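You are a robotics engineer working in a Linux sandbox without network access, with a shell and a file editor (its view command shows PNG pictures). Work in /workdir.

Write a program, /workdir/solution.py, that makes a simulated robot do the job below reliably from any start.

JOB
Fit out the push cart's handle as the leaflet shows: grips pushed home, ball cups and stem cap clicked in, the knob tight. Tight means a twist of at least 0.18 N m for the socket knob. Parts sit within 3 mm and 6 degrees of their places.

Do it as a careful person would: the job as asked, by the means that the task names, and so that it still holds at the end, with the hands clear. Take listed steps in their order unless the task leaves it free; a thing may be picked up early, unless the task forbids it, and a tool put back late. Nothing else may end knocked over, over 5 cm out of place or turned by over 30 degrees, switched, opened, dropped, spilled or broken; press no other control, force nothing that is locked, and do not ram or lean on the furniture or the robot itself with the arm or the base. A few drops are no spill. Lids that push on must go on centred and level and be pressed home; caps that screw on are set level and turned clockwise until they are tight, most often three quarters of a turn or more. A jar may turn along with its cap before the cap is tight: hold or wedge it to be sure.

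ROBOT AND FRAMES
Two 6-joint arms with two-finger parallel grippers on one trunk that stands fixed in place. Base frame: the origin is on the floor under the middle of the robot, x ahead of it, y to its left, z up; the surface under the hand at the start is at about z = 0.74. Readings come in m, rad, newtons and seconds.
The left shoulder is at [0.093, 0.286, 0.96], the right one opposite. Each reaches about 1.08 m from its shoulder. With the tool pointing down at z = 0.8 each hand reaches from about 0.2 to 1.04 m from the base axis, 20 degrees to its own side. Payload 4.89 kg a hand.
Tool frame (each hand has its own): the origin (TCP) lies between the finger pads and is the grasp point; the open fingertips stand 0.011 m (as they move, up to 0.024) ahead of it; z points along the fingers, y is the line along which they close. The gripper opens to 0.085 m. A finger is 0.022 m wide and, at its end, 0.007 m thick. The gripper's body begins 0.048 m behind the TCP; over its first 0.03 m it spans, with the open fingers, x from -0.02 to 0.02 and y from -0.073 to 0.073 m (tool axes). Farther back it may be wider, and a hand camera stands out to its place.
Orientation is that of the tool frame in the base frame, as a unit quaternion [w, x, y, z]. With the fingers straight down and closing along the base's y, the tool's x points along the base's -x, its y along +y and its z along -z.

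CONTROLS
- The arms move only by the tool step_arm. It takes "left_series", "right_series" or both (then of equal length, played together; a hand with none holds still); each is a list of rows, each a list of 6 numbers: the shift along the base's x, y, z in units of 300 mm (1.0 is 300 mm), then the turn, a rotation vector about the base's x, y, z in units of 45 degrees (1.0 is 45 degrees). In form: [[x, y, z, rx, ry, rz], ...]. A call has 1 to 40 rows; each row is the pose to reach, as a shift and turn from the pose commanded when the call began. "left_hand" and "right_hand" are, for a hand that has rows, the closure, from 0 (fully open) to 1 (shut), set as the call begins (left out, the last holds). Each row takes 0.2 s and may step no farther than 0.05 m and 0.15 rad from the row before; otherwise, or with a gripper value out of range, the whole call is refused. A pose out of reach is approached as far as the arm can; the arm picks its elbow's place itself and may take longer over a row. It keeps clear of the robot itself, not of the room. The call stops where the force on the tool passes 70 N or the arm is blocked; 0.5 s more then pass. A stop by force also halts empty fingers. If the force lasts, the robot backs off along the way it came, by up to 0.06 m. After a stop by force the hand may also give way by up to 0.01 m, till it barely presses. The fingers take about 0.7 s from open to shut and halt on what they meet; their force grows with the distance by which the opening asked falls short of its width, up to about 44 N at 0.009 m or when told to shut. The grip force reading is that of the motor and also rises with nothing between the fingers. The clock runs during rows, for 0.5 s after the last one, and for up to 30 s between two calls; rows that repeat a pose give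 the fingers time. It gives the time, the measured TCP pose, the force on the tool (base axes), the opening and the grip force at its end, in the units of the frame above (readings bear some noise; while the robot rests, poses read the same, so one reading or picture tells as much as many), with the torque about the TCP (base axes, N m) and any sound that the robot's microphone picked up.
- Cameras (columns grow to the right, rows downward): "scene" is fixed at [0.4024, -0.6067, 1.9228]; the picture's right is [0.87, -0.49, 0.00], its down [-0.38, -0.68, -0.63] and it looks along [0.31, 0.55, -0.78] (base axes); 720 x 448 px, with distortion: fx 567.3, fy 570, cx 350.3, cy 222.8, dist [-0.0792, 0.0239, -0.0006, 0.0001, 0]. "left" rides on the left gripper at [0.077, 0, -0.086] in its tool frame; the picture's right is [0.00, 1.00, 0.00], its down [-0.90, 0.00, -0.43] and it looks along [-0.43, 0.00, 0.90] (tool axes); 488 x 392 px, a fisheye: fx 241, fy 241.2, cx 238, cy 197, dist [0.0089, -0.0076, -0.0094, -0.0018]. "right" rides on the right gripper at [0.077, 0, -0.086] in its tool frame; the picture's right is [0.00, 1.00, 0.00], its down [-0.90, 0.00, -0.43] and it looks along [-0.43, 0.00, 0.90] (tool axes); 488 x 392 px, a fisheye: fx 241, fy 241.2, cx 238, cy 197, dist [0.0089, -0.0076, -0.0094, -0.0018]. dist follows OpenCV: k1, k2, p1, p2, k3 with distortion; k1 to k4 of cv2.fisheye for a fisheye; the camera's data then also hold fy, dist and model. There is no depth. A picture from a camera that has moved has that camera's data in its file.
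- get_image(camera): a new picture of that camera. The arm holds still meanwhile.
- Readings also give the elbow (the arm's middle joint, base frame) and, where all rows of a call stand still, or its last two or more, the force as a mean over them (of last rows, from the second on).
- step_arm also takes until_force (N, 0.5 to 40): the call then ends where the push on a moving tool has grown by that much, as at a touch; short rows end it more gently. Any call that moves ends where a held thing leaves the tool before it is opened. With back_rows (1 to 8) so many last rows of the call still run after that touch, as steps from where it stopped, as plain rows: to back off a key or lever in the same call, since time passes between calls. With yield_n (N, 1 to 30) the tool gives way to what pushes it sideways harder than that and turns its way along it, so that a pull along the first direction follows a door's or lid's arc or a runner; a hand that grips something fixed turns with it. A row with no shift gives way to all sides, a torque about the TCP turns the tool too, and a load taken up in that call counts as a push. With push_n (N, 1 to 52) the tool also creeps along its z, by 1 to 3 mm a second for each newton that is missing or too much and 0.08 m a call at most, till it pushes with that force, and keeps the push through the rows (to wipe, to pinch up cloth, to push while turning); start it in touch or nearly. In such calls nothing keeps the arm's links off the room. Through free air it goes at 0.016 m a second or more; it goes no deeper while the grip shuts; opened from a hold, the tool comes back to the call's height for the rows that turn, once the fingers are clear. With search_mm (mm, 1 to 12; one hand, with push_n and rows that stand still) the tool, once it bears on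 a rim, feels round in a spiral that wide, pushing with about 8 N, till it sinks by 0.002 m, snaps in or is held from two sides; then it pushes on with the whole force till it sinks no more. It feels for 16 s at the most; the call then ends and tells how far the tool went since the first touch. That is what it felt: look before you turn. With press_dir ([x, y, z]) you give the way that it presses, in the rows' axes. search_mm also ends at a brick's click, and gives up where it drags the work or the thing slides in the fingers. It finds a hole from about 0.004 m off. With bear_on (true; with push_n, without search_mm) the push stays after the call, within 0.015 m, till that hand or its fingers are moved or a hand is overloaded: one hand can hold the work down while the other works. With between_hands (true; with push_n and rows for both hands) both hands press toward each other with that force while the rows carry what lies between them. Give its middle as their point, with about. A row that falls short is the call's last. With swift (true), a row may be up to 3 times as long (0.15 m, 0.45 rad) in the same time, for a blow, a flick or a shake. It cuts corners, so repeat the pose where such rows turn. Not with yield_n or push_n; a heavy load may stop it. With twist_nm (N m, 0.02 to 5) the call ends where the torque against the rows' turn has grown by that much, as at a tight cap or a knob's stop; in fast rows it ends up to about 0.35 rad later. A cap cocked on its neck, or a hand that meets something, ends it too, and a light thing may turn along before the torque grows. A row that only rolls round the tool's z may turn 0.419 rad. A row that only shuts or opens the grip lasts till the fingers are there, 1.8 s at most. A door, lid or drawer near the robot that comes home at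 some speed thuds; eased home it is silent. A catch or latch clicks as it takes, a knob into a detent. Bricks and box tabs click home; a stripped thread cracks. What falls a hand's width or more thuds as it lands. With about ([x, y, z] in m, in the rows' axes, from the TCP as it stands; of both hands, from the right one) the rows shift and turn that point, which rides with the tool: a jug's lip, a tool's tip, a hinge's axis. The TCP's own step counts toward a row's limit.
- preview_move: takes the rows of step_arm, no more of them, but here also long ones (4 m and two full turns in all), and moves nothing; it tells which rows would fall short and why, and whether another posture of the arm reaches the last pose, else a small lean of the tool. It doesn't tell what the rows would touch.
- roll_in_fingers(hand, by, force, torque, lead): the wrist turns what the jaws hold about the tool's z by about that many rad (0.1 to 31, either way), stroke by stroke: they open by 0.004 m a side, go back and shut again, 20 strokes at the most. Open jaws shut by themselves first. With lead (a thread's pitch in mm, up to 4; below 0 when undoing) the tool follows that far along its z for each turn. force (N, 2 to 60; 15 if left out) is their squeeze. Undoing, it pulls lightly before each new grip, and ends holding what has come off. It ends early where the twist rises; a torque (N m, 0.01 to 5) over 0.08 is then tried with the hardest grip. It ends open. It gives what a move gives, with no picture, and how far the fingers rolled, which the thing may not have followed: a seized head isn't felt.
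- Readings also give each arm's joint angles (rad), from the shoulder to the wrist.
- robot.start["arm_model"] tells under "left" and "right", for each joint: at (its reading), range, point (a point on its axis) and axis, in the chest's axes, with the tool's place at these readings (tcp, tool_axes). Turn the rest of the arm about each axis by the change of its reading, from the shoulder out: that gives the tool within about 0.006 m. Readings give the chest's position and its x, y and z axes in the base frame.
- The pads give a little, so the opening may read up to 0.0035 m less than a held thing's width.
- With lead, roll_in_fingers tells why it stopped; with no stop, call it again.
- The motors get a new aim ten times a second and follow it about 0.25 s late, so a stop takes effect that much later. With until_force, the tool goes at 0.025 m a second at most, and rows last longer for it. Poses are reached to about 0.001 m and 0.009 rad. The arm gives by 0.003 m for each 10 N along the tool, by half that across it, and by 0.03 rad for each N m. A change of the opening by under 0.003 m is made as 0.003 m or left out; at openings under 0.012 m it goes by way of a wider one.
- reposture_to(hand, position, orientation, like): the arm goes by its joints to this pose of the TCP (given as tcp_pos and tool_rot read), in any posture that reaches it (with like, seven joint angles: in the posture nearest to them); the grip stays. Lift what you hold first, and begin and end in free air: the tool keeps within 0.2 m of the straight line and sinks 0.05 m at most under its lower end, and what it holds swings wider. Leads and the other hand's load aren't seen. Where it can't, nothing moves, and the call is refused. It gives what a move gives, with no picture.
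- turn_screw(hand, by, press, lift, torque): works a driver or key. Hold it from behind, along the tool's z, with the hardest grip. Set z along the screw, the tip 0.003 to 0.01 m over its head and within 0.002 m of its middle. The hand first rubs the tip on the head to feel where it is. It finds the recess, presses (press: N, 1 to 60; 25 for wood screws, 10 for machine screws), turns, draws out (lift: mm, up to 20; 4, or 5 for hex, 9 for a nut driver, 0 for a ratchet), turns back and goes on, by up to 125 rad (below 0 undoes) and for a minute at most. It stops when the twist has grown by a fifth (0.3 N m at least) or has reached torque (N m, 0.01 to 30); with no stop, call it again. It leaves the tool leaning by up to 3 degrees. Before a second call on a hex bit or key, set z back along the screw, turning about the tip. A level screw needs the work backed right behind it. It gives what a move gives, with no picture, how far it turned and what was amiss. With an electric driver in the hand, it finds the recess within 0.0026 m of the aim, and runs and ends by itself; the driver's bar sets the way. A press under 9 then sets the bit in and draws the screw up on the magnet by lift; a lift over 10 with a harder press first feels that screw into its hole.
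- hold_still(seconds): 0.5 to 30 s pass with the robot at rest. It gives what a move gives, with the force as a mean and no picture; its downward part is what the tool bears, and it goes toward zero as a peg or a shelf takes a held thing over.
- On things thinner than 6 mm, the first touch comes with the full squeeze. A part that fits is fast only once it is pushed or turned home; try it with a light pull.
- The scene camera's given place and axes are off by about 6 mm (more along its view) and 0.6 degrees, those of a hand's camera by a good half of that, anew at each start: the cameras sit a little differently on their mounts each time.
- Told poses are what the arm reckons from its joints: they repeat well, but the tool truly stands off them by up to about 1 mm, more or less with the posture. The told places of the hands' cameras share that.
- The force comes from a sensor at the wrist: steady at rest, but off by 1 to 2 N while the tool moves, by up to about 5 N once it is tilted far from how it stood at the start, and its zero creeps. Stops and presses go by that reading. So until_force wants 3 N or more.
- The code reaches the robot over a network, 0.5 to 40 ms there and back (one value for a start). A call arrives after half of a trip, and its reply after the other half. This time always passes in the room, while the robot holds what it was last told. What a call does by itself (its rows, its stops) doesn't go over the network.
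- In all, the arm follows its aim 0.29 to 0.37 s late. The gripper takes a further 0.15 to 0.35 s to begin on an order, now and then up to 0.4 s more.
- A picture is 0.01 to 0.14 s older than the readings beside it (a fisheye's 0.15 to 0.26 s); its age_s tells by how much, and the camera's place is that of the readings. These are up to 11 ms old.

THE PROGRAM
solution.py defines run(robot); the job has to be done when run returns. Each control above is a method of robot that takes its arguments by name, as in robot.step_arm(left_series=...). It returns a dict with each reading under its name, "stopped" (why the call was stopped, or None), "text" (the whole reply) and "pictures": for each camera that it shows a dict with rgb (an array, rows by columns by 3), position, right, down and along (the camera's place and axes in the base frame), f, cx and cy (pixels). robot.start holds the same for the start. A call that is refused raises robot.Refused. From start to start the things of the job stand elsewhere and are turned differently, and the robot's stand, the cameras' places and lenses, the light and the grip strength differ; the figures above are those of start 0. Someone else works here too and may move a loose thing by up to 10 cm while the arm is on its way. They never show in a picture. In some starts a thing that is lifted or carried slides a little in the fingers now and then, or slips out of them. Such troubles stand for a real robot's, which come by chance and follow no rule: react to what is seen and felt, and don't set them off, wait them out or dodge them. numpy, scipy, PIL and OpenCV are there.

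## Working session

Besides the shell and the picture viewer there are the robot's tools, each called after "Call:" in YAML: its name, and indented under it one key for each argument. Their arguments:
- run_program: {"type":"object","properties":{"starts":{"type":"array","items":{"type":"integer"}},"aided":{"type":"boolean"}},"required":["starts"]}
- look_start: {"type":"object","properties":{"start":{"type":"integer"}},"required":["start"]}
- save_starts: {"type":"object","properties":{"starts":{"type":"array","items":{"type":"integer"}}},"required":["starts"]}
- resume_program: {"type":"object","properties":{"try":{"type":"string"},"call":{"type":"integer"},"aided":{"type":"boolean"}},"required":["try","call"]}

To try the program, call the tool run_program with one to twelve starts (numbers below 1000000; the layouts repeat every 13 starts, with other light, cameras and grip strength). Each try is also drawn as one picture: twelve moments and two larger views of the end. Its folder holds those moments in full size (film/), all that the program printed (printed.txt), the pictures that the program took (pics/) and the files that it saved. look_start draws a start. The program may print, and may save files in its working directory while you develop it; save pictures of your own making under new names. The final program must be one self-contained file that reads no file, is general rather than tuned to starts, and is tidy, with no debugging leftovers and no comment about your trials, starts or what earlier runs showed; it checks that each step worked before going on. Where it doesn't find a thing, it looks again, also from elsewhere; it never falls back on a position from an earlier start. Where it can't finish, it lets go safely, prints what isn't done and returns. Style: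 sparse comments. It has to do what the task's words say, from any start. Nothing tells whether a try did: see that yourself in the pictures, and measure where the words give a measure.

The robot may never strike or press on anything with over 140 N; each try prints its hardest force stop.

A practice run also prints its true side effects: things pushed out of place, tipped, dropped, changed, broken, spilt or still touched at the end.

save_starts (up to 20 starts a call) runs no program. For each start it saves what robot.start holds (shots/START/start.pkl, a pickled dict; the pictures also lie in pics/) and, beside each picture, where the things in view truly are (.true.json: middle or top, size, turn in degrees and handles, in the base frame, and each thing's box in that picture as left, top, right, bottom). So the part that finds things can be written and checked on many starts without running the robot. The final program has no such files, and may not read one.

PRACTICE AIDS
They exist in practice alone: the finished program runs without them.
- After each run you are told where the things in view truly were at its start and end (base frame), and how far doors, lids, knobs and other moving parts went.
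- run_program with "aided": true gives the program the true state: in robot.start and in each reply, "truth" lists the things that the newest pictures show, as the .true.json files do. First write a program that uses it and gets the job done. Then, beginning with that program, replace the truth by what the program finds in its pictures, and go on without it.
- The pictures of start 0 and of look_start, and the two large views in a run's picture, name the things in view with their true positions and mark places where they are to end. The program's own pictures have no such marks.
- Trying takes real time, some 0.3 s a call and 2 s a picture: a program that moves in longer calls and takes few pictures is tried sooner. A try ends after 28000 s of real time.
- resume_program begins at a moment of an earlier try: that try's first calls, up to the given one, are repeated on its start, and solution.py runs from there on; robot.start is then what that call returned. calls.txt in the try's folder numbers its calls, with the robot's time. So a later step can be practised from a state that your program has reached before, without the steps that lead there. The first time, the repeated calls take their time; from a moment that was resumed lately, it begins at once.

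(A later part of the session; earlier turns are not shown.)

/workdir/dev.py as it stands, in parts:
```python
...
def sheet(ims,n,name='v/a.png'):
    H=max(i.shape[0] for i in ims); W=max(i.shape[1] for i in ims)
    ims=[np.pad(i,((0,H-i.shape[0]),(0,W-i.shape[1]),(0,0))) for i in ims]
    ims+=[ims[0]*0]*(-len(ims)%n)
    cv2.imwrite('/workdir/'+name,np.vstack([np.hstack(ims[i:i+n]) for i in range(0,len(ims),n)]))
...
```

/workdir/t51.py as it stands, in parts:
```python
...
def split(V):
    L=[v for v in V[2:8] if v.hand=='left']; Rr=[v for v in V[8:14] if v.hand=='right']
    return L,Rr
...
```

Call:
run_program:
  starts: [93,94,95,96,97,98,99,100,101,102,103,104]

```text
start 93: the program ran to its end; ended at 897 s after 459 calls; force stops 0; side effects: none; picture: runs/028_start93/film.png
truly, at the start (base frame, m): foam grip middle [0.659, 0.149, 0.756], turned -90.0 degrees; foam grip middle [0.701, -0.045, 0.756], turned -68.0 degrees; golf ball middle [1.005, 0.506, 0.77], turned -124.0 degrees; golf ball middle [0.972, 0.459, 0.77], turned -124.0 degrees; golf ball middle [0.939, 0.411, 0.77], turned -124.0 degrees; golf tee middle [0.913, -0.153, 0.772], turned -87.0 degrees; golf tee middle [0.915, -0.189, 0.772], turned -87.0 degrees; golf tee middle [0.916, -0.225, 0.772], turned -87.0 degrees; score pencil middle [0.917, -0.261, 0.789], turned -87.0 degrees; club brush middle [0.909, -0.111, 0.793], turned -87.0 degrees; console lid middle [0.709, 0.476, 0.752], turned -74.0 degrees; drink holder middle [0.756, 0.323, 0.768], turned -65.0 degrees; umbrella socket middle [0.824, -0.211, 0.758], turned -75.0 degrees; umbrella tube middle [0.734, -0.228, 0.795], turned -70.0 degrees; stem cap middle [0.718, 0.22, 0.747], turned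 -65.0 degrees; ball cup middle [0.803, 0.51, 0.751], turned -120.0 degrees
truly, at the end (base frame, m): foam grip middle [0.753, 0.196, 0.791], turned 90.0 degrees; foam grip middle [0.753, -0.016, 0.791], turned 90.0 degrees; golf ball middle [0.809, 0.09, 0.817], turned -154.0 degrees; golf ball middle [0.809, 0.03, 0.817], turned 175.0 degrees; golf ball middle [0.809, 0.15, 0.817], turned 175.0 degrees; golf tee middle [0.87, 0.078, 0.795], turned -102.0 degrees; golf tee middle [0.869, 0.051, 0.795], turned 23.0 degrees; golf tee middle [0.869, 0.021, 0.795], turned 33.0 degrees; score pencil middle [0.869, -0.006, 0.812], turned -71.0 degrees; club brush middle [0.805, -0.007, 0.816], turned -28.0 degrees; console lid middle [0.866, 0.145, 0.795], turned 90.0 degrees; drink holder middle [0.855, 0.251, 0.77], turned -90.0 degrees; umbrella socket middle [0.856, -0.071, 0.808], turned -89.0 degrees; umbrella tube middle [0.856, -0.094, 0.857], turned -54.0 degrees; stem cap middle [0.755, 0.09, 0.817], turned -82.0 degrees; ball cup middle [0.809, 0.03, 0.791], turned -150.0 degrees
The handle is fitted out.

start 94: the program ran to its end; ended at 953 s after 469 calls; force stops 0; side effects: none; picture: runs/028_start94/film.png
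truly, at the start (base frame, m): foam grip middle [0.669, 0.115, 0.756], turned -87.0 degrees; foam grip middle [0.646, -0.015, 0.756], turned -102.0 degrees; golf ball middle [0.99, 0.457, 0.77], turned -63.0 degrees; golf ball middle [1.016, 0.405, 0.77], turned -63.0 degrees; golf ball middle [1.043, 0.354, 0.77], turned -63.0 degrees; golf tee middle [0.919, -0.135, 0.772], turned -96.0 degrees; golf tee middle [0.916, -0.17, 0.772], turned -96.0 degrees; golf tee middle [0.912, -0.206, 0.772], turned -96.0 degrees; score pencil middle [0.907, -0.241, 0.789], turned -96.0 degrees; club brush middle [0.922, -0.092, 0.793], turned -96.0 degrees; console lid middle [0.778, 0.43, 0.752], turned -89.0 degrees; drink holder middle [0.671, 0.421, 0.768], turned -105.0 degrees; umbrella socket middle [0.75, -0.198, 0.758], turned -109.0 degrees; umbrella tube middle [0.637, -0.245, 0.795], turned -93.0 degrees; stem cap middle [0.667, 0.202, 0.747], turned -99.0 degrees; ball cup middle [0.854, 0.522, 0.751], turned -105.0 degrees
truly, at the end (base frame, m): foam grip middle [0.753, 0.196, 0.791], turned 90.0 degrees; foam grip middle [0.753, -0.016, 0.791], turned -90.0 degrees; golf ball middle [0.809, 0.09, 0.817], turned -62.0 degrees; golf ball middle [0.809, 0.03, 0.817], turned -78.0 degrees; golf ball middle [0.809, 0.15, 0.817], turned -107.0 degrees; golf tee middle [0.869, 0.079, 0.795], turned -112.0 degrees; golf tee middle [0.869, 0.049, 0.795], turned -66.0 degrees; golf tee middle [0.869, 0.021, 0.795], turned 24.0 degrees; score pencil middle [0.869, -0.007, 0.812], turned -81.0 degrees; club brush middle [0.805, -0.006, 0.816], turned -20.0 degrees; console lid middle [0.866, 0.145, 0.795], turned 90.0 degrees; drink holder middle [0.855, 0.251,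 0.77], turned -90.0 degrees; umbrella socket middle [0.856, -0.071, 0.808], turned -88.0 degrees; umbrella tube middle [0.856, -0.094, 0.857], turned -78.0 degrees; stem cap middle [0.755, 0.09, 0.817], turned -97.0 degrees; ball cup middle [0.809, 0.03, 0.791], turned -151.0 degrees
The handle is fitted out.

start 95: the program ran to its end; ended at 1063 s after 512 calls; force stops 0; side effects: none; picture: runs/028_start95/film.png
truly, at the start (base frame, m): foam grip middle [0.69, 0.152, 0.756], turned -102.0 degrees; foam grip middle [0.678, 0.016, 0.756], turned -70.0 degrees; golf ball middle [0.964, 0.406, 0.77], turned -93.0 degrees; golf ball middle [0.961, 0.348, 0.77], turned -93.0 degrees; golf ball middle [0.957, 0.29, 0.77], turned -93.0 degrees; golf tee middle [0.93, -0.172, 0.772], turned -104.0 degrees; golf tee middle [0.921, -0.207, 0.772], turned -104.0 degrees; golf tee middle [0.913, -0.242, 0.772], turned -104.0 degrees; score pencil middle [0.903, -0.276, 0.789], turned -104.0 degrees; club brush middle [0.938, -0.13, 0.793], turned -104.0 degrees; console lid middle [0.775, 0.419, 0.752], turned -92.0 degrees; drink holder middle [0.68, 0.426, 0.768], turned -92.0 degrees; umbrella socket middle [0.805, -0.16, 0.758], turned -80.0 degrees; umbrella tube middle [0.75, -0.261, 0.795], turned -61.0 degrees; stem cap middle [0.735, 0.309, 0.747], turned -73.0 degrees; ball cup middle [0.759, 0.532, 0.751], turned -92.0 degrees
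truly, at the end (base frame, m): foam grip middle [0.753, -0.016, 0.791], turned -90.0 degrees; foam grip middle [0.753, 0.196, 0.791], turned -90.0 degrees; golf ball middle [0.809, 0.09, 0.817], turned -154.0 degrees; golf ball middle [0.809, 0.03, 0.817], turned 177.0 degrees; golf ball middle [0.809, 0.15, 0.817], turned -138.0 degrees; golf tee middle [0.87, 0.078, 0.795], turned -103.0 degrees; golf tee middle [0.868, 0.049, 0.795], turned -75.0 degrees; golf tee middle [0.868, 0.022, 0.795], turned -88.0 degrees; score pencil middle [0.869, -0.006, 0.812], turned -93.0 degrees; club brush middle [0.805, -0.006, 0.816], turned -18.0 degrees; console lid middle [0.866, 0.144, 0.795], turned 90.0 degrees; drink holder middle [0.855, 0.251, 0.77], turned -90.0 degrees; umbrella socket middle [0.854, -0.071, 0.808], turned -90.0 degrees; umbrella tube middle [0.854, -0.095, 0.857], turned -51.0 degrees; stem cap middle [0.755, 0.09, 0.817], turned -101.0 degrees; ball cup middle [0.809, 0.03, 0.791], turned -121.0 degrees
The handle is fitted out.

start 96: the program ran to its end; ended at 877 s after 451 calls; force stops 0; side effects: none; picture: runs/028_start96/film.png
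truly, at the start (base frame, m): foam grip middle [0.79, 0.268, 0.756], turned -81.0 degrees; foam grip middle [0.663, 0.036, 0.756], turned -119.0 degrees; golf ball middle [0.915, 0.417, 0.77], turned -90.0 degrees; golf ball middle [0.915, 0.359, 0.77], turned -90.0 degrees; golf ball middle [0.915, 0.301, 0.77], turned -90.0 degrees; golf tee middle [0.988, -0.104, 0.772], turned -118.0 degrees; golf tee middle [0.971, -0.136, 0.772], turned -118.0 degrees; golf tee middle [0.954, -0.167, 0.772], turned -118.0 degrees; score pencil middle [0.936, -0.198, 0.789], turned -118.0 degrees; club brush middle [1.007, -0.066, 0.793], turned -118.0 degrees; console lid middle [0.773, 0.442, 0.752], turned -99.0 degrees; drink holder middle [0.677, 0.441, 0.768], turned -104.0 degrees; umbrella socket middle [0.848, -0.191, 0.758], turned -73.0 degrees; umbrella tube middle [0.7, -0.279, 0.795], turned -84.0 degrees; stem cap middle [0.705, 0.303, 0.747], turned -123.0 degrees; ball cup middle [0.87, 0.492, 0.751], turned -61.0 degrees
truly, at the end (base frame, m): foam grip middle [0.753, 0.196, 0.791], turned -90.0 degrees; foam grip middle [0.753, -0.016, 0.791], turned -90.0 degrees; golf ball middle [0.809, 0.09, 0.817], turned -134.0 degrees; golf ball middle [0.809, 0.03, 0.817], turned 180.0 degrees; golf ball middle [0.809, 0.15, 0.817], turned -135.0 degrees; golf tee middle [0.869, 0.077, 0.795], turned -120.0 degrees; golf tee middle [0.869, 0.05, 0.795], turned -74.0 degrees; golf tee middle [0.87, 0.022, 0.795], turned -88.0 degrees; score pencil middle [0.869, -0.006, 0.812], turned -98.0 degrees; club brush middle [0.805, -0.007, 0.816], turned -74.0 degrees; console lid middle [0.866, 0.145, 0.795], turned 90.0 degrees; drink holder middle [0.855, 0.251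, 0.77], turned -90.0 degrees; umbrella socket middle [0.855, -0.071, 0.808], turned -90.0 degrees; umbrella tube middle [0.855, -0.095, 0.857], turned -69.0 degrees; stem cap middle [0.755, 0.09, 0.817], turned -139.0 degrees; ball cup middle [0.809, 0.03, 0.791], turned -91.0 degrees
The handle is fitted out.

start 97: the program ran to its end; ended at 931 s after 465 calls; force stops 0; side effects: none; picture: runs/028_start97/film.png
truly, at the start (base frame, m): foam grip middle [0.68, 0.146, 0.756], turned -105.0 degrees; foam grip middle [0.686, -0.011, 0.756], turned -103.0 degrees; golf ball middle [0.934, 0.48, 0.77], turned -70.0 degrees; golf ball middle [0.953, 0.425, 0.77], turned -70.0 degrees; golf ball middle [0.973, 0.37, 0.77], turned -70.0 degrees; golf tee middle [0.938, -0.192, 0.772], turned -97.0 degrees; golf tee middle [0.934, -0.228, 0.772], turned -97.0 degrees; golf tee middle [0.929, -0.264, 0.772], turned -97.0 degrees; score pencil middle [0.924, -0.299, 0.789], turned -97.0 degrees; club brush middle [0.942, -0.15, 0.793], turned -97.0 degrees; console lid middle [0.774, 0.444, 0.752], turned -101.0 degrees; drink holder middle [0.671, 0.444, 0.768], turned -89.0 degrees; umbrella socket middle [0.861, -0.228, 0.758], turned -90.0 degrees; umbrella tube middle [0.746, -0.197, 0.795], turned -127.0 degrees; stem cap middle [0.707, 0.24, 0.747], turned -91.0 degrees; ball cup middle [0.854, 0.509, 0.751], turned -106.0 degrees
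truly, at the end (base frame, m): foam grip middle [0.753, 0.196, 0.791], turned -90.0 degrees; foam grip middle [0.753, -0.016, 0.791], turned -90.0 degrees; golf ball middle [0.809, 0.09, 0.817], turned -56.0 degrees; golf ball middle [0.809, 0.03, 0.817], turned -85.0 degrees; golf ball middle [0.809, 0.15, 0.817], turned -116.0 degrees; golf tee middle [0.87, 0.077, 0.795], turned -112.0 degrees; golf tee middle [0.869, 0.05, 0.795], turned -67.0 degrees; golf tee middle [0.87, 0.023, 0.795], turned 22.0 degrees; score pencil middle [0.869, -0.006, 0.812], turned -83.0 degrees; club brush middle [0.805, -0.006, 0.816], turned -36.0 degrees; console lid middle [0.865, 0.145, 0.795], turned 90.0 degrees; drink holder middle [0.855, 0.251, 0.771], turned -90.0 degrees; umbrella socket middle [0.855, -0.071, 0.808], turned -89.0 degrees; umbrella tube middle [0.855, -0.094, 0.857], turned -112.0 degrees; stem cap middle [0.755, 0.09, 0.817], turned -110.0 degrees; ball cup middle [0.809, 0.03, 0.791], turned -136.0 degrees
The handle is fitted out.

start 98: the program ran to its end; ended at 969 s after 478 calls; force stops 0; side effects: none; picture: runs/028_start98/film.png
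truly, at the start (base frame, m): foam grip middle [0.64, 0.141, 0.756], turned -83.0 degrees; foam grip middle [0.695, -0.06, 0.756], turned -81.0 degrees; golf ball middle [0.932, 0.476, 0.77], turned -98.0 degrees; golf ball middle [0.923, 0.419, 0.77], turned -98.0 degrees; golf ball middle [0.914, 0.362, 0.77], turned -98.0 degrees; golf tee middle [0.932, -0.126, 0.772], turned -92.0 degrees; golf tee middle [0.931, -0.162, 0.772], turned -92.0 degrees; golf tee middle [0.929, -0.198, 0.772], turned -92.0 degrees; score pencil middle [0.927, -0.233, 0.789], turned -92.0 degrees; club brush middle [0.932, -0.084, 0.793], turned -92.0 degrees; console lid middle [0.76, 0.489, 0.752], turned -84.0 degrees; drink holder middle [0.765, 0.34, 0.768], turned -84.0 degrees; umbrella socket middle [0.852, -0.15, 0.758], turned -93.0 degrees; umbrella tube middle [0.756, -0.159, 0.795], turned -87.0 degrees; stem cap middle [0.657, 0.267, 0.747], turned -75.0 degrees; ball cup middle [0.835, 0.502, 0.751], turned -98.0 degrees
truly, at the end (base frame, m): foam grip middle [0.753, 0.196, 0.791], turned 90.0 degrees; foam grip middle [0.753, -0.016, 0.791], turned -90.0 degrees; golf ball middle [0.809, 0.09, 0.817], turned -159.0 degrees; golf ball middle [0.809, 0.03, 0.817], turned 171.0 degrees; golf ball middle [0.809, 0.15, 0.817], turned -144.0 degrees; golf tee middle [0.868, 0.078, 0.795], turned -113.0 degrees; golf tee middle [0.869, 0.05, 0.795], turned -79.0 degrees; golf tee middle [0.87, 0.022, 0.795], turned 28.0 degrees; score pencil middle [0.869, -0.007, 0.812], turned -53.0 degrees; club brush middle [0.805, -0.007, 0.816], turned -29.0 degrees; console lid middle [0.866, 0.145, 0.795], turned 90.0 degrees; drink holder middle [0.856, 0.251, 0.77],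 turned -90.0 degrees; umbrella socket middle [0.855, -0.071, 0.808], turned -90.0 degrees; umbrella tube middle [0.856, -0.094, 0.857], turned -87.0 degrees; stem cap middle [0.755, 0.09, 0.817], turned -90.0 degrees; ball cup middle [0.809, 0.03, 0.791], turned -127.0 degrees
The handle is fitted out.

start 99: the program ran to its end; ended at 1107 s after 532 calls; force stops 0; side effects: none; picture: runs/028_start99/film.png
truly, at the start (base frame, m): foam grip middle [0.797, 0.275, 0.756], turned -74.0 degrees; foam grip middle [0.681, 0.034, 0.756], turned -69.0 degrees; golf ball middle [0.911, 0.479, 0.77], turned -87.0 degrees; golf ball middle [0.915, 0.421, 0.77], turned -87.0 degrees; golf ball middle [0.918, 0.363, 0.77], turned -87.0 degrees; golf tee middle [0.923, -0.163, 0.772], turned -82.0 degrees; golf tee middle [0.928, -0.199, 0.772], turned -82.0 degrees; golf tee middle [0.933, -0.234, 0.772], turned -82.0 degrees; score pencil middle [0.937, -0.269, 0.789], turned -82.0 degrees; club brush middle [0.915, -0.121, 0.793], turned -82.0 degrees; console lid middle [0.781, 0.416, 0.752], turned -92.0 degrees; drink holder middle [0.673, 0.413, 0.768], turned -97.0 degrees; umbrella socket middle [0.821, -0.229, 0.758], turned -66.0 degrees; umbrella tube middle [0.694, -0.245, 0.795], turned -75.0 degrees; stem cap middle [0.689, 0.193, 0.747], turned -64.0 degrees; ball cup middle [0.807, 0.507, 0.751], turned -98.0 degrees
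truly, at the end (base frame, m): foam grip middle [0.753, 0.196, 0.791], turned -90.0 degrees; foam grip middle [0.753, -0.016, 0.791], turned 90.0 degrees; golf ball middle [0.809, 0.09, 0.817], turned -147.0 degrees; golf ball middle [0.809, 0.03, 0.817], turned -177.0 degrees; golf ball middle [0.809, 0.15, 0.817], turned -132.0 degrees; golf tee middle [0.87, 0.078, 0.795], turned -112.0 degrees; golf tee middle [0.869, 0.049, 0.795], turned 22.0 degrees; golf tee middle [0.869, 0.021, 0.795], turned 22.0 degrees; score pencil middle [0.869, -0.007, 0.812], turned -53.0 degrees; club brush middle [0.805, -0.006, 0.816], turned -7.0 degrees; console lid middle [0.866, 0.144, 0.795], turned 90.0 degrees; drink holder middle [0.855, 0.251, 0.77], turned -90.0 degrees; umbrella socket middle [0.855, -0.071, 0.808], turned -90.0 degrees; umbrella tube middle [0.856, -0.094, 0.857], turned -60.0 degrees; stem cap middle [0.755, 0.09, 0.817], turned -62.0 degrees; ball cup middle [0.809, 0.03, 0.791], turned -122.0 degrees
The handle is fitted out.

start 100: the program ran to its end; ended at 914 s after 467 calls; force stops 0; side effects: none; picture: runs/028_start100/film.png
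truly, at the start (base frame, m): foam grip middle [0.688, 0.171, 0.756], turned -97.0 degrees; foam grip middle [0.68, 0.021, 0.756], turned -64.0 degrees; golf ball middle [1.004, 0.427, 0.77], turned -127.0 degrees; golf ball middle [0.969, 0.38, 0.77], turned -127.0 degrees; golf ball middle [0.934, 0.334, 0.77], turned -127.0 degrees; golf tee middle [0.921, -0.202, 0.772], turned -87.0 degrees; golf tee middle [0.922, -0.238, 0.772], turned -87.0 degrees; golf tee middle [0.924, -0.274, 0.772], turned -87.0 degrees; score pencil middle [0.925, -0.309, 0.789], turned -87.0 degrees; club brush middle [0.917, -0.159, 0.793], turned -87.0 degrees; console lid middle [0.777, 0.407, 0.752], turned -100.0 degrees; drink holder middle [0.685, 0.402, 0.768], turned -90.0 degrees; umbrella socket middle [0.772, -0.133, 0.758], turned -73.0 degrees; umbrella tube middle [0.758, -0.295, 0.795], turned -112.0 degrees; stem cap middle [0.686, 0.304, 0.747], turned -60.0 degrees; ball cup middle [0.844, 0.507, 0.751], turned -83.0 degrees
truly, at the end (base frame, m): foam grip middle [0.753, -0.016, 0.791], turned -90.0 degrees; foam grip middle [0.753, 0.196, 0.791], turned -90.0 degrees; golf ball middle [0.809, 0.09, 0.817], turned -157.0 degrees; golf ball middle [0.809, 0.03, 0.817], turned 173.0 degrees; golf ball middle [0.809, 0.15, 0.817], turned -173.0 degrees; golf tee middle [0.87, 0.078, 0.795], turned -101.0 degrees; golf tee middle [0.87, 0.05, 0.795], turned 17.0 degrees; golf tee middle [0.869, 0.021, 0.795], turned 34.0 degrees; score pencil middle [0.869, -0.006, 0.812], turned -71.0 degrees; club brush middle [0.805, -0.006, 0.816], turned -27.0 degrees; console lid middle [0.866, 0.145, 0.795], turned 90.0 degrees; drink holder middle [0.855, 0.251,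 0.77], turned -90.0 degrees; umbrella socket middle [0.855, -0.071, 0.808], turned -90.0 degrees; umbrella tube middle [0.855, -0.094, 0.857], turned -96.0 degrees; stem cap middle [0.755, 0.09, 0.817], turned -120.0 degrees; ball cup middle [0.809, 0.03, 0.791], turned -143.0 degrees
The handle is fitted out.

start 101: the program ran to its end; ended at 998 s after 479 calls; force stops 0; side effects: none; picture: runs/028_start101/film.png
truly, at the start (base frame, m): foam grip middle [0.694, 0.141, 0.756], turned -95.0 degrees; foam grip middle [0.674, -0.051, 0.756], turned -84.0 degrees; golf ball middle [1.001, 0.413, 0.77], turned -86.0 degrees; golf ball middle [1.006, 0.355, 0.77], turned -86.0 degrees; golf ball middle [1.01, 0.297, 0.77], turned -86.0 degrees; golf tee middle [0.945, -0.194, 0.772], turned -85.0 degrees; golf tee middle [0.948, -0.23, 0.772], turned -85.0 degrees; golf tee middle [0.952, -0.266, 0.772], turned -85.0 degrees; score pencil middle [0.954, -0.301, 0.789], turned -84.0 degrees; club brush middle [0.94, -0.152, 0.793], turned -84.0 degrees; console lid middle [0.729, 0.459, 0.752], turned -121.0 degrees; drink holder middle [0.738, 0.32, 0.768], turned -88.0 degrees; umbrella socket middle [0.846, -0.273, 0.758], turned -63.0 degrees; umbrella tube middle [0.758, -0.144, 0.795], turned -57.0 degrees; stem cap middle [0.655, 0.323, 0.747], turned -86.0 degrees; ball cup middle [0.928, 0.469, 0.751], turned -129.0 degrees
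truly, at the end (base frame, m): foam grip middle [0.753, -0.016, 0.791], turned -90.0 degrees; foam grip middle [0.753, 0.196, 0.791], turned 90.0 degrees; golf ball middle [0.809, 0.09, 0.817], turned -56.0 degrees; golf ball middle [0.809, 0.03, 0.817], turned -85.0 degrees; golf ball middle [0.809, 0.15, 0.817], turned -131.0 degrees; golf tee middle [0.87, 0.078, 0.795], turned -99.0 degrees; golf tee middle [0.869, 0.049, 0.795], turned -70.0 degrees; golf tee middle [0.869, 0.022, 0.795], turned 5.0 degrees; score pencil middle [0.869, -0.007, 0.812], turned -55.0 degrees; club brush middle [0.805, -0.006, 0.816], turned -10.0 degrees; console lid middle [0.866, 0.145, 0.795], turned 90.0 degrees; drink holder middle [0.855, 0.251, 0.77], turned -90.0 degrees; umbrella socket middle [0.855, -0.071, 0.808], turned -90.0 degrees; umbrella tube middle [0.856, -0.094, 0.857], turned -60.0 degrees; stem cap middle [0.755, 0.09, 0.817], turned -99.0 degrees; ball cup middle [0.809, 0.03, 0.791], turned -159.0 degrees
The handle is fitted out.

start 102: the program ran to its end; ended at 977 s after 466 calls; force stops 0; side effects: none; picture: runs/028_start102/film.png
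truly, at the start (base frame, m): foam grip middle [0.676, 0.186, 0.756], turned -99.0 degrees; foam grip middle [0.667, -0.012, 0.756], turned -81.0 degrees; golf ball middle [0.948, 0.471, 0.77], turned -85.0 degrees; golf ball middle [0.953, 0.413, 0.77], turned -85.0 degrees; golf ball middle [0.958, 0.355, 0.77], turned -85.0 degrees; golf tee middle [0.943, -0.164, 0.772], turned -100.0 degrees; golf tee middle [0.937, -0.2, 0.772], turned -100.0 degrees; golf tee middle [0.931, -0.235, 0.772], turned -100.0 degrees; score pencil middle [0.924, -0.27, 0.789], turned -100.0 degrees; club brush middle [0.949, -0.122, 0.793], turned -100.0 degrees; console lid middle [0.737, 0.337, 0.752], turned -87.0 degrees; drink holder middle [0.673, 0.458, 0.768], turned -71.0 degrees; umbrella socket middle [0.8, -0.227, 0.758], turned -109.0 degrees; umbrella tube middle [0.721, -0.156, 0.795], turned -91.0 degrees; stem cap middle [0.676, 0.311, 0.747], turned -91.0 degrees; ball cup middle [0.85, 0.524, 0.751], turned -110.0 degrees
truly, at the end (base frame, m): foam grip middle [0.753, 0.196, 0.791], turned -90.0 degrees; foam grip middle [0.753, -0.016, 0.791], turned 90.0 degrees; golf ball middle [0.809, 0.09, 0.817], turned -160.0 degrees; golf ball middle [0.809, 0.03, 0.817], turned 170.0 degrees; golf ball middle [0.809, 0.15, 0.817], turned -130.0 degrees; golf tee middle [0.87, 0.078, 0.795], turned -99.0 degrees; golf tee middle [0.87, 0.05, 0.795], turned -70.0 degrees; golf tee middle [0.869, 0.023, 0.795], turned 20.0 degrees; score pencil middle [0.869, -0.007, 0.812], turned -86.0 degrees; club brush middle [0.805, -0.007, 0.816], turned -29.0 degrees; console lid middle [0.866, 0.145, 0.795], turned 90.0 degrees; drink holder middle [0.855, 0.251, 0.771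], turned -90.0 degrees; umbrella socket middle [0.855, -0.07, 0.808], turned -90.0 degrees; umbrella tube middle [0.856, -0.093, 0.857], turned -91.0 degrees; stem cap middle [0.755, 0.09, 0.817], turned -106.0 degrees; ball cup middle [0.809, 0.03, 0.791], turned -140.0 degrees
The handle is fitted out.

start 103: the program ran to its end; ended at 1020 s after 499 calls; force stops 0; side effects: none; picture: runs/028_start103/film.png
truly, at the start (base frame, m): foam grip middle [0.679, 0.166, 0.756], turned -111.0 degrees; foam grip middle [0.705, 0.0, 0.756], turned -80.0 degrees; golf ball middle [0.95, 0.485, 0.77], turned -94.0 degrees; golf ball middle [0.946, 0.427, 0.77], turned -94.0 degrees; golf ball middle [0.942, 0.369, 0.77], turned -94.0 degrees; golf tee middle [0.915, -0.084, 0.772], turned -81.0 degrees; golf tee middle [0.921, -0.119, 0.772], turned -81.0 degrees; golf tee middle [0.926, -0.155, 0.772], turned -81.0 degrees; score pencil middle [0.93, -0.19, 0.789], turned -81.0 degrees; club brush middle [0.907, -0.042, 0.793], turned -81.0 degrees; console lid middle [0.717, 0.46, 0.752], turned -90.0 degrees; drink holder middle [0.749, 0.322, 0.768], turned -86.0 degrees; umbrella socket middle [0.834, -0.244, 0.758], turned -99.0 degrees; umbrella tube middle [0.734, -0.269, 0.795], turned -121.0 degrees; stem cap middle [0.673, 0.325, 0.747], turned -77.0 degrees; ball cup middle [0.8, 0.543, 0.751], turned -57.0 degrees
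truly, at the end (base frame, m): foam grip middle [0.753, 0.196, 0.791], turned 90.0 degrees; foam grip middle [0.753, -0.016, 0.791], turned -90.0 degrees; golf ball middle [0.809, 0.09, 0.817], turned -139.0 degrees; golf ball middle [0.809, 0.03, 0.817], turned 177.0 degrees; golf ball middle [0.809, 0.15, 0.817], turned -141.0 degrees; golf tee middle [0.869, 0.077, 0.795], turned -112.0 degrees; golf tee middle [0.869, 0.051, 0.795], turned 24.0 degrees; golf tee middle [0.869, 0.023, 0.795], turned 24.0 degrees; score pencil middle [0.869, -0.006, 0.812], turned -53.0 degrees; club brush middle [0.805, -0.006, 0.816], turned -125.0 degrees; console lid middle [0.866, 0.144, 0.795], turned 90.0 degrees; drink holder middle [0.855, 0.251, 0.77], turned -90.0 degrees; umbrella socket middle [0.854, -0.07, 0.808], turned -91.0 degrees; umbrella tube middle [0.854, -0.094, 0.857], turned -106.0 degrees; stem cap middle [0.755, 0.09, 0.817], turned -91.0 degrees; ball cup middle [0.809, 0.03, 0.791], turned -89.0 degrees
The handle is fitted out.

start 104: the program ran to its end; ended at 868 s after 456 calls; force stops 0; side effects: none; picture: runs/028_start104/film.png
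truly, at the start (base frame, m): foam grip middle [0.72, 0.267, 0.756], turned -89.0 degrees; foam grip middle [0.665, 0.103, 0.756], turned -57.0 degrees; golf ball middle [0.942, 0.435, 0.77], turned -86.0 degrees; golf ball middle [0.946, 0.377, 0.77], turned -86.0 degrees; golf ball middle [0.95, 0.319, 0.77], turned -86.0 degrees; golf tee middle [0.938, -0.14, 0.772], turned -65.0 degrees; golf tee middle [0.954, -0.172, 0.772], turned -65.0 degrees; golf tee middle [0.969, -0.205, 0.772], turned -65.0 degrees; score pencil middle [0.982, -0.237, 0.789], turned -65.0 degrees; club brush middle [0.919, -0.102, 0.793], turned -65.0 degrees; console lid middle [0.772, 0.462, 0.752], turned -93.0 degrees; drink holder middle [0.67, 0.393, 0.768], turned -78.0 degrees; umbrella socket middle [0.838, -0.156, 0.758], turned -116.0 degrees; umbrella tube middle [0.746, -0.277, 0.795], turned -98.0 degrees; stem cap middle [0.658, 0.238, 0.747], turned -56.0 degrees; ball cup middle [0.908, 0.513, 0.751], turned -106.0 degrees
truly, at the end (base frame, m): foam grip middle [0.753, 0.196, 0.791], turned -90.0 degrees; foam grip middle [0.753, -0.018, 0.791], turned 90.0 degrees; golf ball middle [0.809, 0.09, 0.817], turned -161.0 degrees; golf ball middle [0.809, 0.03, 0.817], turned -176.0 degrees; golf ball middle [0.809, 0.15, 0.817], turned -132.0 degrees; golf tee middle [0.869, 0.077, 0.795], turned -110.0 degrees; golf tee middle [0.87, 0.05, 0.795], turned 25.0 degrees; golf tee middle [0.87, 0.023, 0.795], turned 25.0 degrees; score pencil middle [0.869, -0.006, 0.812], turned -51.0 degrees; club brush middle [0.805, -0.006, 0.816], turned 11.0 degrees; console lid middle [0.867, 0.145, 0.795], turned 90.0 degrees; drink holder middle [0.855, 0.251, 0.77],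 turned -90.0 degrees; umbrella socket middle [0.855, -0.07, 0.808], turned -90.0 degrees; umbrella tube middle [0.855, -0.094, 0.857], turned -83.0 degrees; stem cap middle [0.755, 0.09, 0.817], turned -70.0 degrees; ball cup middle [0.809, 0.03, 0.791], turned -136.0 degrees
The handle is fitted out.
```

```bash
cd /workdir; ls runs/028_start104 runs/028_start104/film; ls runs/028_start104/pics | wc -l; grep -n -E "log\(|show\(|note\(|pickle|open\(" solution.py; cat runs/028_start104/printed.txt; for s in $(seq 93 104); do echo $s $(ls runs/028_start$s); done
```

```text
runs/028_start104:
calls.txt
film
film.png
pics
printed.txt
solution.py

runs/028_start104/film:
00_0s.png
01_30s.png
02_84s.png
03_116s.png
04_158s.png
05_209s.png
06_265s.png
07_340s.png
08_436s.png
09_569s.png
10_705s.png
11_868s.png
160
376:        level = np.log(cv2.GaussianBlur(self.rgb.astype(np.float32), (0, 0), 0.7) + 6)
The handle is fitted out.
93 calls.txt film film.png pics printed.txt solution.py
94 calls.txt film film.png pics printed.txt solution.py
95 calls.txt film film.png pics printed.txt solution.py
96 calls.txt film film.png pics printed.txt solution.py
97 calls.txt film film.png pics printed.txt solution.py
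98 calls.txt film film.png pics printed.txt solution.py
99 calls.txt film film.png pics printed.txt solution.py
100 calls.txt film film.png pics printed.txt solution.py
101 calls.txt film film.png pics printed.txt solution.py
102 calls.txt film film.png pics printed.txt solution.py
103 calls.txt film film.png pics printed.txt solution.py
104 calls.txt film film.png pics printed.txt solution.py
```

View /workdir/runs/028_start104/film.png

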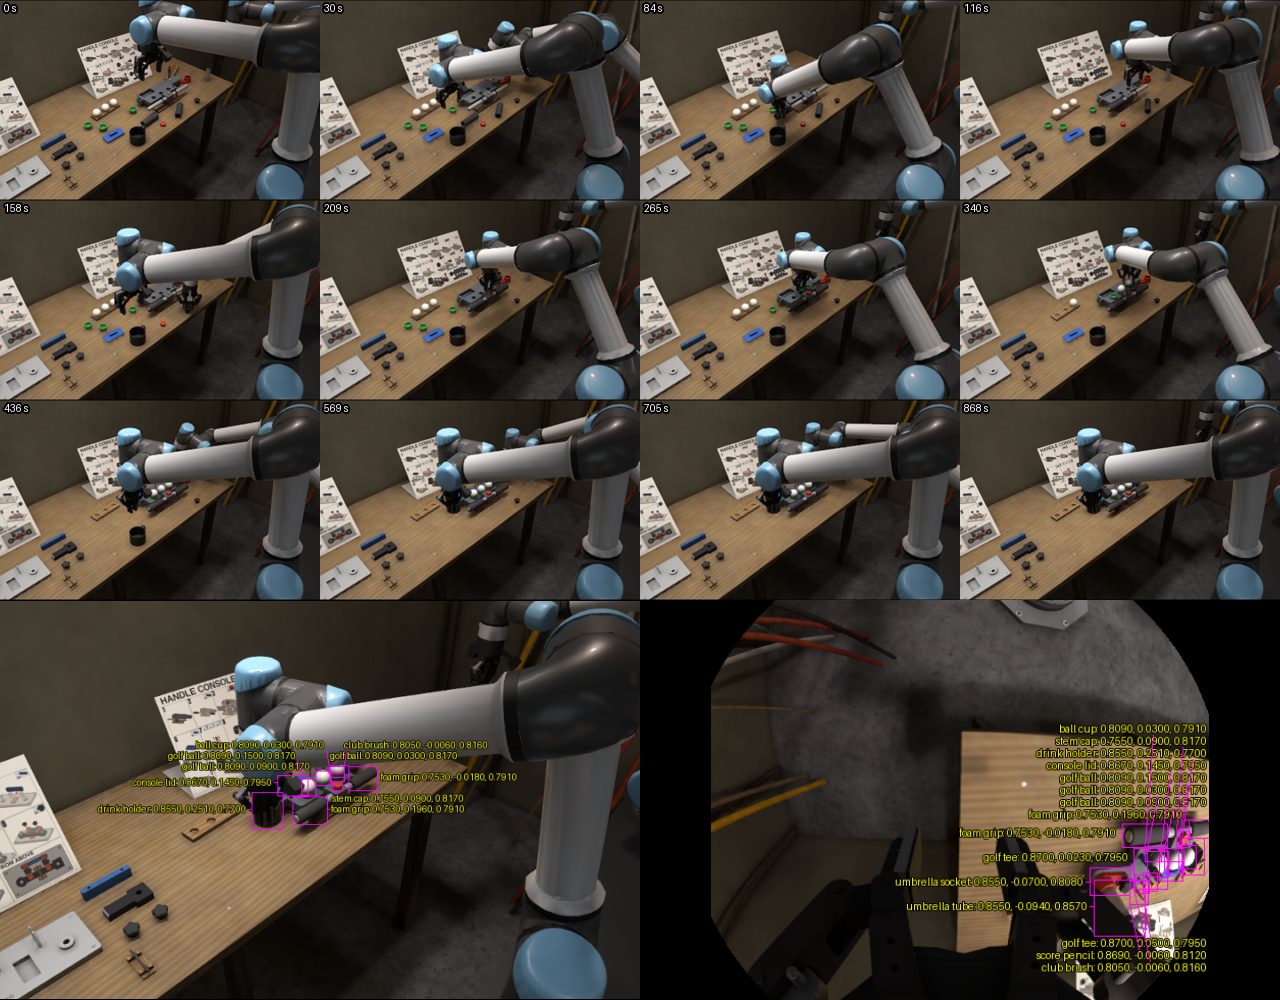

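```bash
cd /workdir && ls runs/028_start104/pics | tail -12; cat > t91.py <<'E'
import glob,cv2,numpy as np,sys
run=sys.argv[1]; ims=[]
for d in sorted(glob.glob(f'/workdir/runs/{run}_start*'),key=lambda s:int(s.split('start')[-1])):
    f=sorted(glob.glob(d+'/pics/*.png'))[-int(sys.argv[2]) if len(sys.argv)>2 else -1]
    im=cv2.imread(f)[::-1,::-1].copy(); im=(255*(im/255)**.7).astype(np.uint8)
    cv2.putText(im,d.split('start')[-1],(8,24),0,.8,(0,255,255),2); ims.append(im)
while len(ims)%4: ims.append(0*ims[0])
cv2.imwrite('/workdir/v/sheet.png',np.vstack([np.hstack(ims[k:k+4]) for k in range(0,len(ims),4)]))
E
python3 t91.py 028 2; grep -h -E "> (pushed|gap)|TRUE \[0.75" runs/021_*/log.txt runs/023_*/log.txt | grep -v "0.817\]" | tr -d '\n' | sed 's/   > pushed/\n pushed/g; s/   > / /g' | awk '{print}' | head -90
```

```text
353_right.json
353_right.png
355_right.json
355_right.png
361_right.json
361_right.png
486_right.json
486_right.png
492_right.json
492_right.png
499_right.json
499_right.png

 pushed -1.22 gap -0.2 0.94 TRUE [0.753, 0.196, 0.791] -90.0 3
 pushed -0.15 gap 1.4 0.81 TRUE [0.753, -0.016, 0.791] -90.0 4
 pushed 0.27 gap 0.2 0.99 TRUE [0.753, 0.196, 0.791] 90.0 2
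 pushed 0.07 gap 1.8 0.84 TRUE [0.753, -0.016, 0.791] -90.0 6
 pushed 0.16 gap 0.1 0.96 TRUE [0.753, 0.196, 0.791] -90.0 1
 pushed 0.3 gap -0.2 0.98 TRUE [0.753, -0.016, 0.791] 90.0 2
 pushed -1.44 gap -0.1 0.88 TRUE [0.753, 0.196, 0.791] 90.0 2
 pushed 0.64 gap 0.9 0.87 TRUE [0.753, -0.017, 0.791] -90.0 31
 pushed 0.59 gap -0.4 1.0 TRUE [0.753, 0.196, 0.791] -90.0 1
 pushed -2.12 gap 1.6 0.88 TRUE [0.753, -0.016, 0.791] 90.0 2
 pushed 0.94 gap 0.2 0.96 TRUE [0.753, 0.196, 0.791] 90.0 3
 pushed 0.46 gap -0.6 0.99 TRUE [0.753, -0.016, 0.791] -90.0 1
 pushed -1.06 gap -0.4 0.82 TRUE [0.753, 0.196, 0.791] -90.0 1
 pushed 0.21 gap 0.0 0.98 TRUE [0.753, -0.016, 0.791] 90.0 1
 pushed 0.1 gap -0.9 1.0 TRUE [0.753, 0.196, 0.791] 90.0 2
 pushed -0.41 gap 1.8 0.81 TRUE [0.753, -0.016, 0.791] 90.0 122
 pushed -2.46 gap -0.1 0.91 TRUE [0.753, 0.196, 0.791] -90.0 2
 pushed 0.74 gap 1.9 0.78 TRUE [0.753, -0.016, 0.791] -90.0 0
 pushed -9.64 gap -0.0 0.96 TRUE [0.753, 0.196, 0.791] -90.0 1
 pushed 0.04 gap 1.4 0.85 TRUE [0.753, -0.016, 0.791] -90.0 2
 pushed 0.47 gap -0.2 1.0 TRUE [0.753, 0.196, 0.791] 90.0 2
 pushed 1.57 gap 1.8 0.82 TRUE [0.753, -0.016, 0.791] -90.0 5
 pushed 0.16 gap 0.1 0.93 TRUE [0.753, 0.196, 0.791] 90.0 1
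 pushed -0.98 gap 1.3 0.87 TRUE [0.753, -0.017, 0.791] -90.0 149
 pushed -0.5 gap -0.3 1.0 TRUE [0.753, 0.196, 0.791] 90.0 1
 pushed 0.5 gap 0.1 0.98 TRUE [0.753, -0.016, 0.791] -90.0 2
 pushed 1.13 gap 1.7 0.82 TRUE [0.753, 0.196, 0.791] -90.0 2
 pushed 1.01 gap 1.4 0.85 TRUE [0.753, -0.016, 0.791] 90.0 1
 pushed -2.04 gap -0.5 0.89 TRUE [0.753, 0.196, 0.791] -90.0 2
 pushed 0.69 gap 1.5 0.85 TRUE [0.753, -0.016, 0.791] -90.0 5
 pushed 0.16 gap -0.8 0.99 TRUE [0.753, 0.196, 0.791] 90.0 2
 pushed 0.16 gap 1.8 0.8 TRUE [0.753, -0.016, 0.791] -90.0 30
 pushed -1.98 gap 0.3 0.98 TRUE [0.753, 0.196, 0.791] 90.0 2
 pushed 0.05 gap -0.3 1.0 TRUE [0.753, -0.016, 0.791] 90.0 3
 pushed -1.23 gap -0.4 0.92 TRUE [0.753, 0.196, 0.791] 90.0 3
 pushed 0.27 gap 1.7 0.84 TRUE [0.753, -0.016, 0.791] -90.0 32
 pushed 0.01 gap -0.7 0.99 TRUE [0.753, 0.196, 0.791] -90.0 0
 pushed -2.18 gap 1.6 0.86 TRUE [0.753, -0.016, 0.791] 90.0 2
 pushed 1.08 gap 0.3 0.99 TRUE [0.753, 0.196, 0.791] 90.0 0
 pushed 1.1 gap 1.6 0.82 TRUE [0.753, -0.016, 0.791] 90.0 0
 pushed -4.36 gap 0.0 0.96 TRUE [0.753, 0.197, 0.791] 90.0 1
 pushed 0.43 gap 0.3 0.9 TRUE [0.753, -0.016, 0.791] 90.0 1
 pushed 0.39 gap -0.3 1.0 TRUE [0.753, 0.196, 0.791] 90.0 0
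 pushed 0.73 gap -2.7 0.86 TRUE [0.753, -0.016, 0.791] -90.0 4
 pushed -0.67 gap -0.2 0.92 TRUE [0.753, 0.196, 0.791] -90.0 1
 pushed 0.12 gap -3.4 0.91 TRUE [0.753, -0.016, 0.791] -90.0 3
 pushed -1.87 gap -0.1 0.92 TRUE [0.753, 0.196, 0.791] -90.0 0
 pushed 0.61 gap 1.5 0.86 TRUE [0.753, -0.016, 0.791] -90.0 5
```

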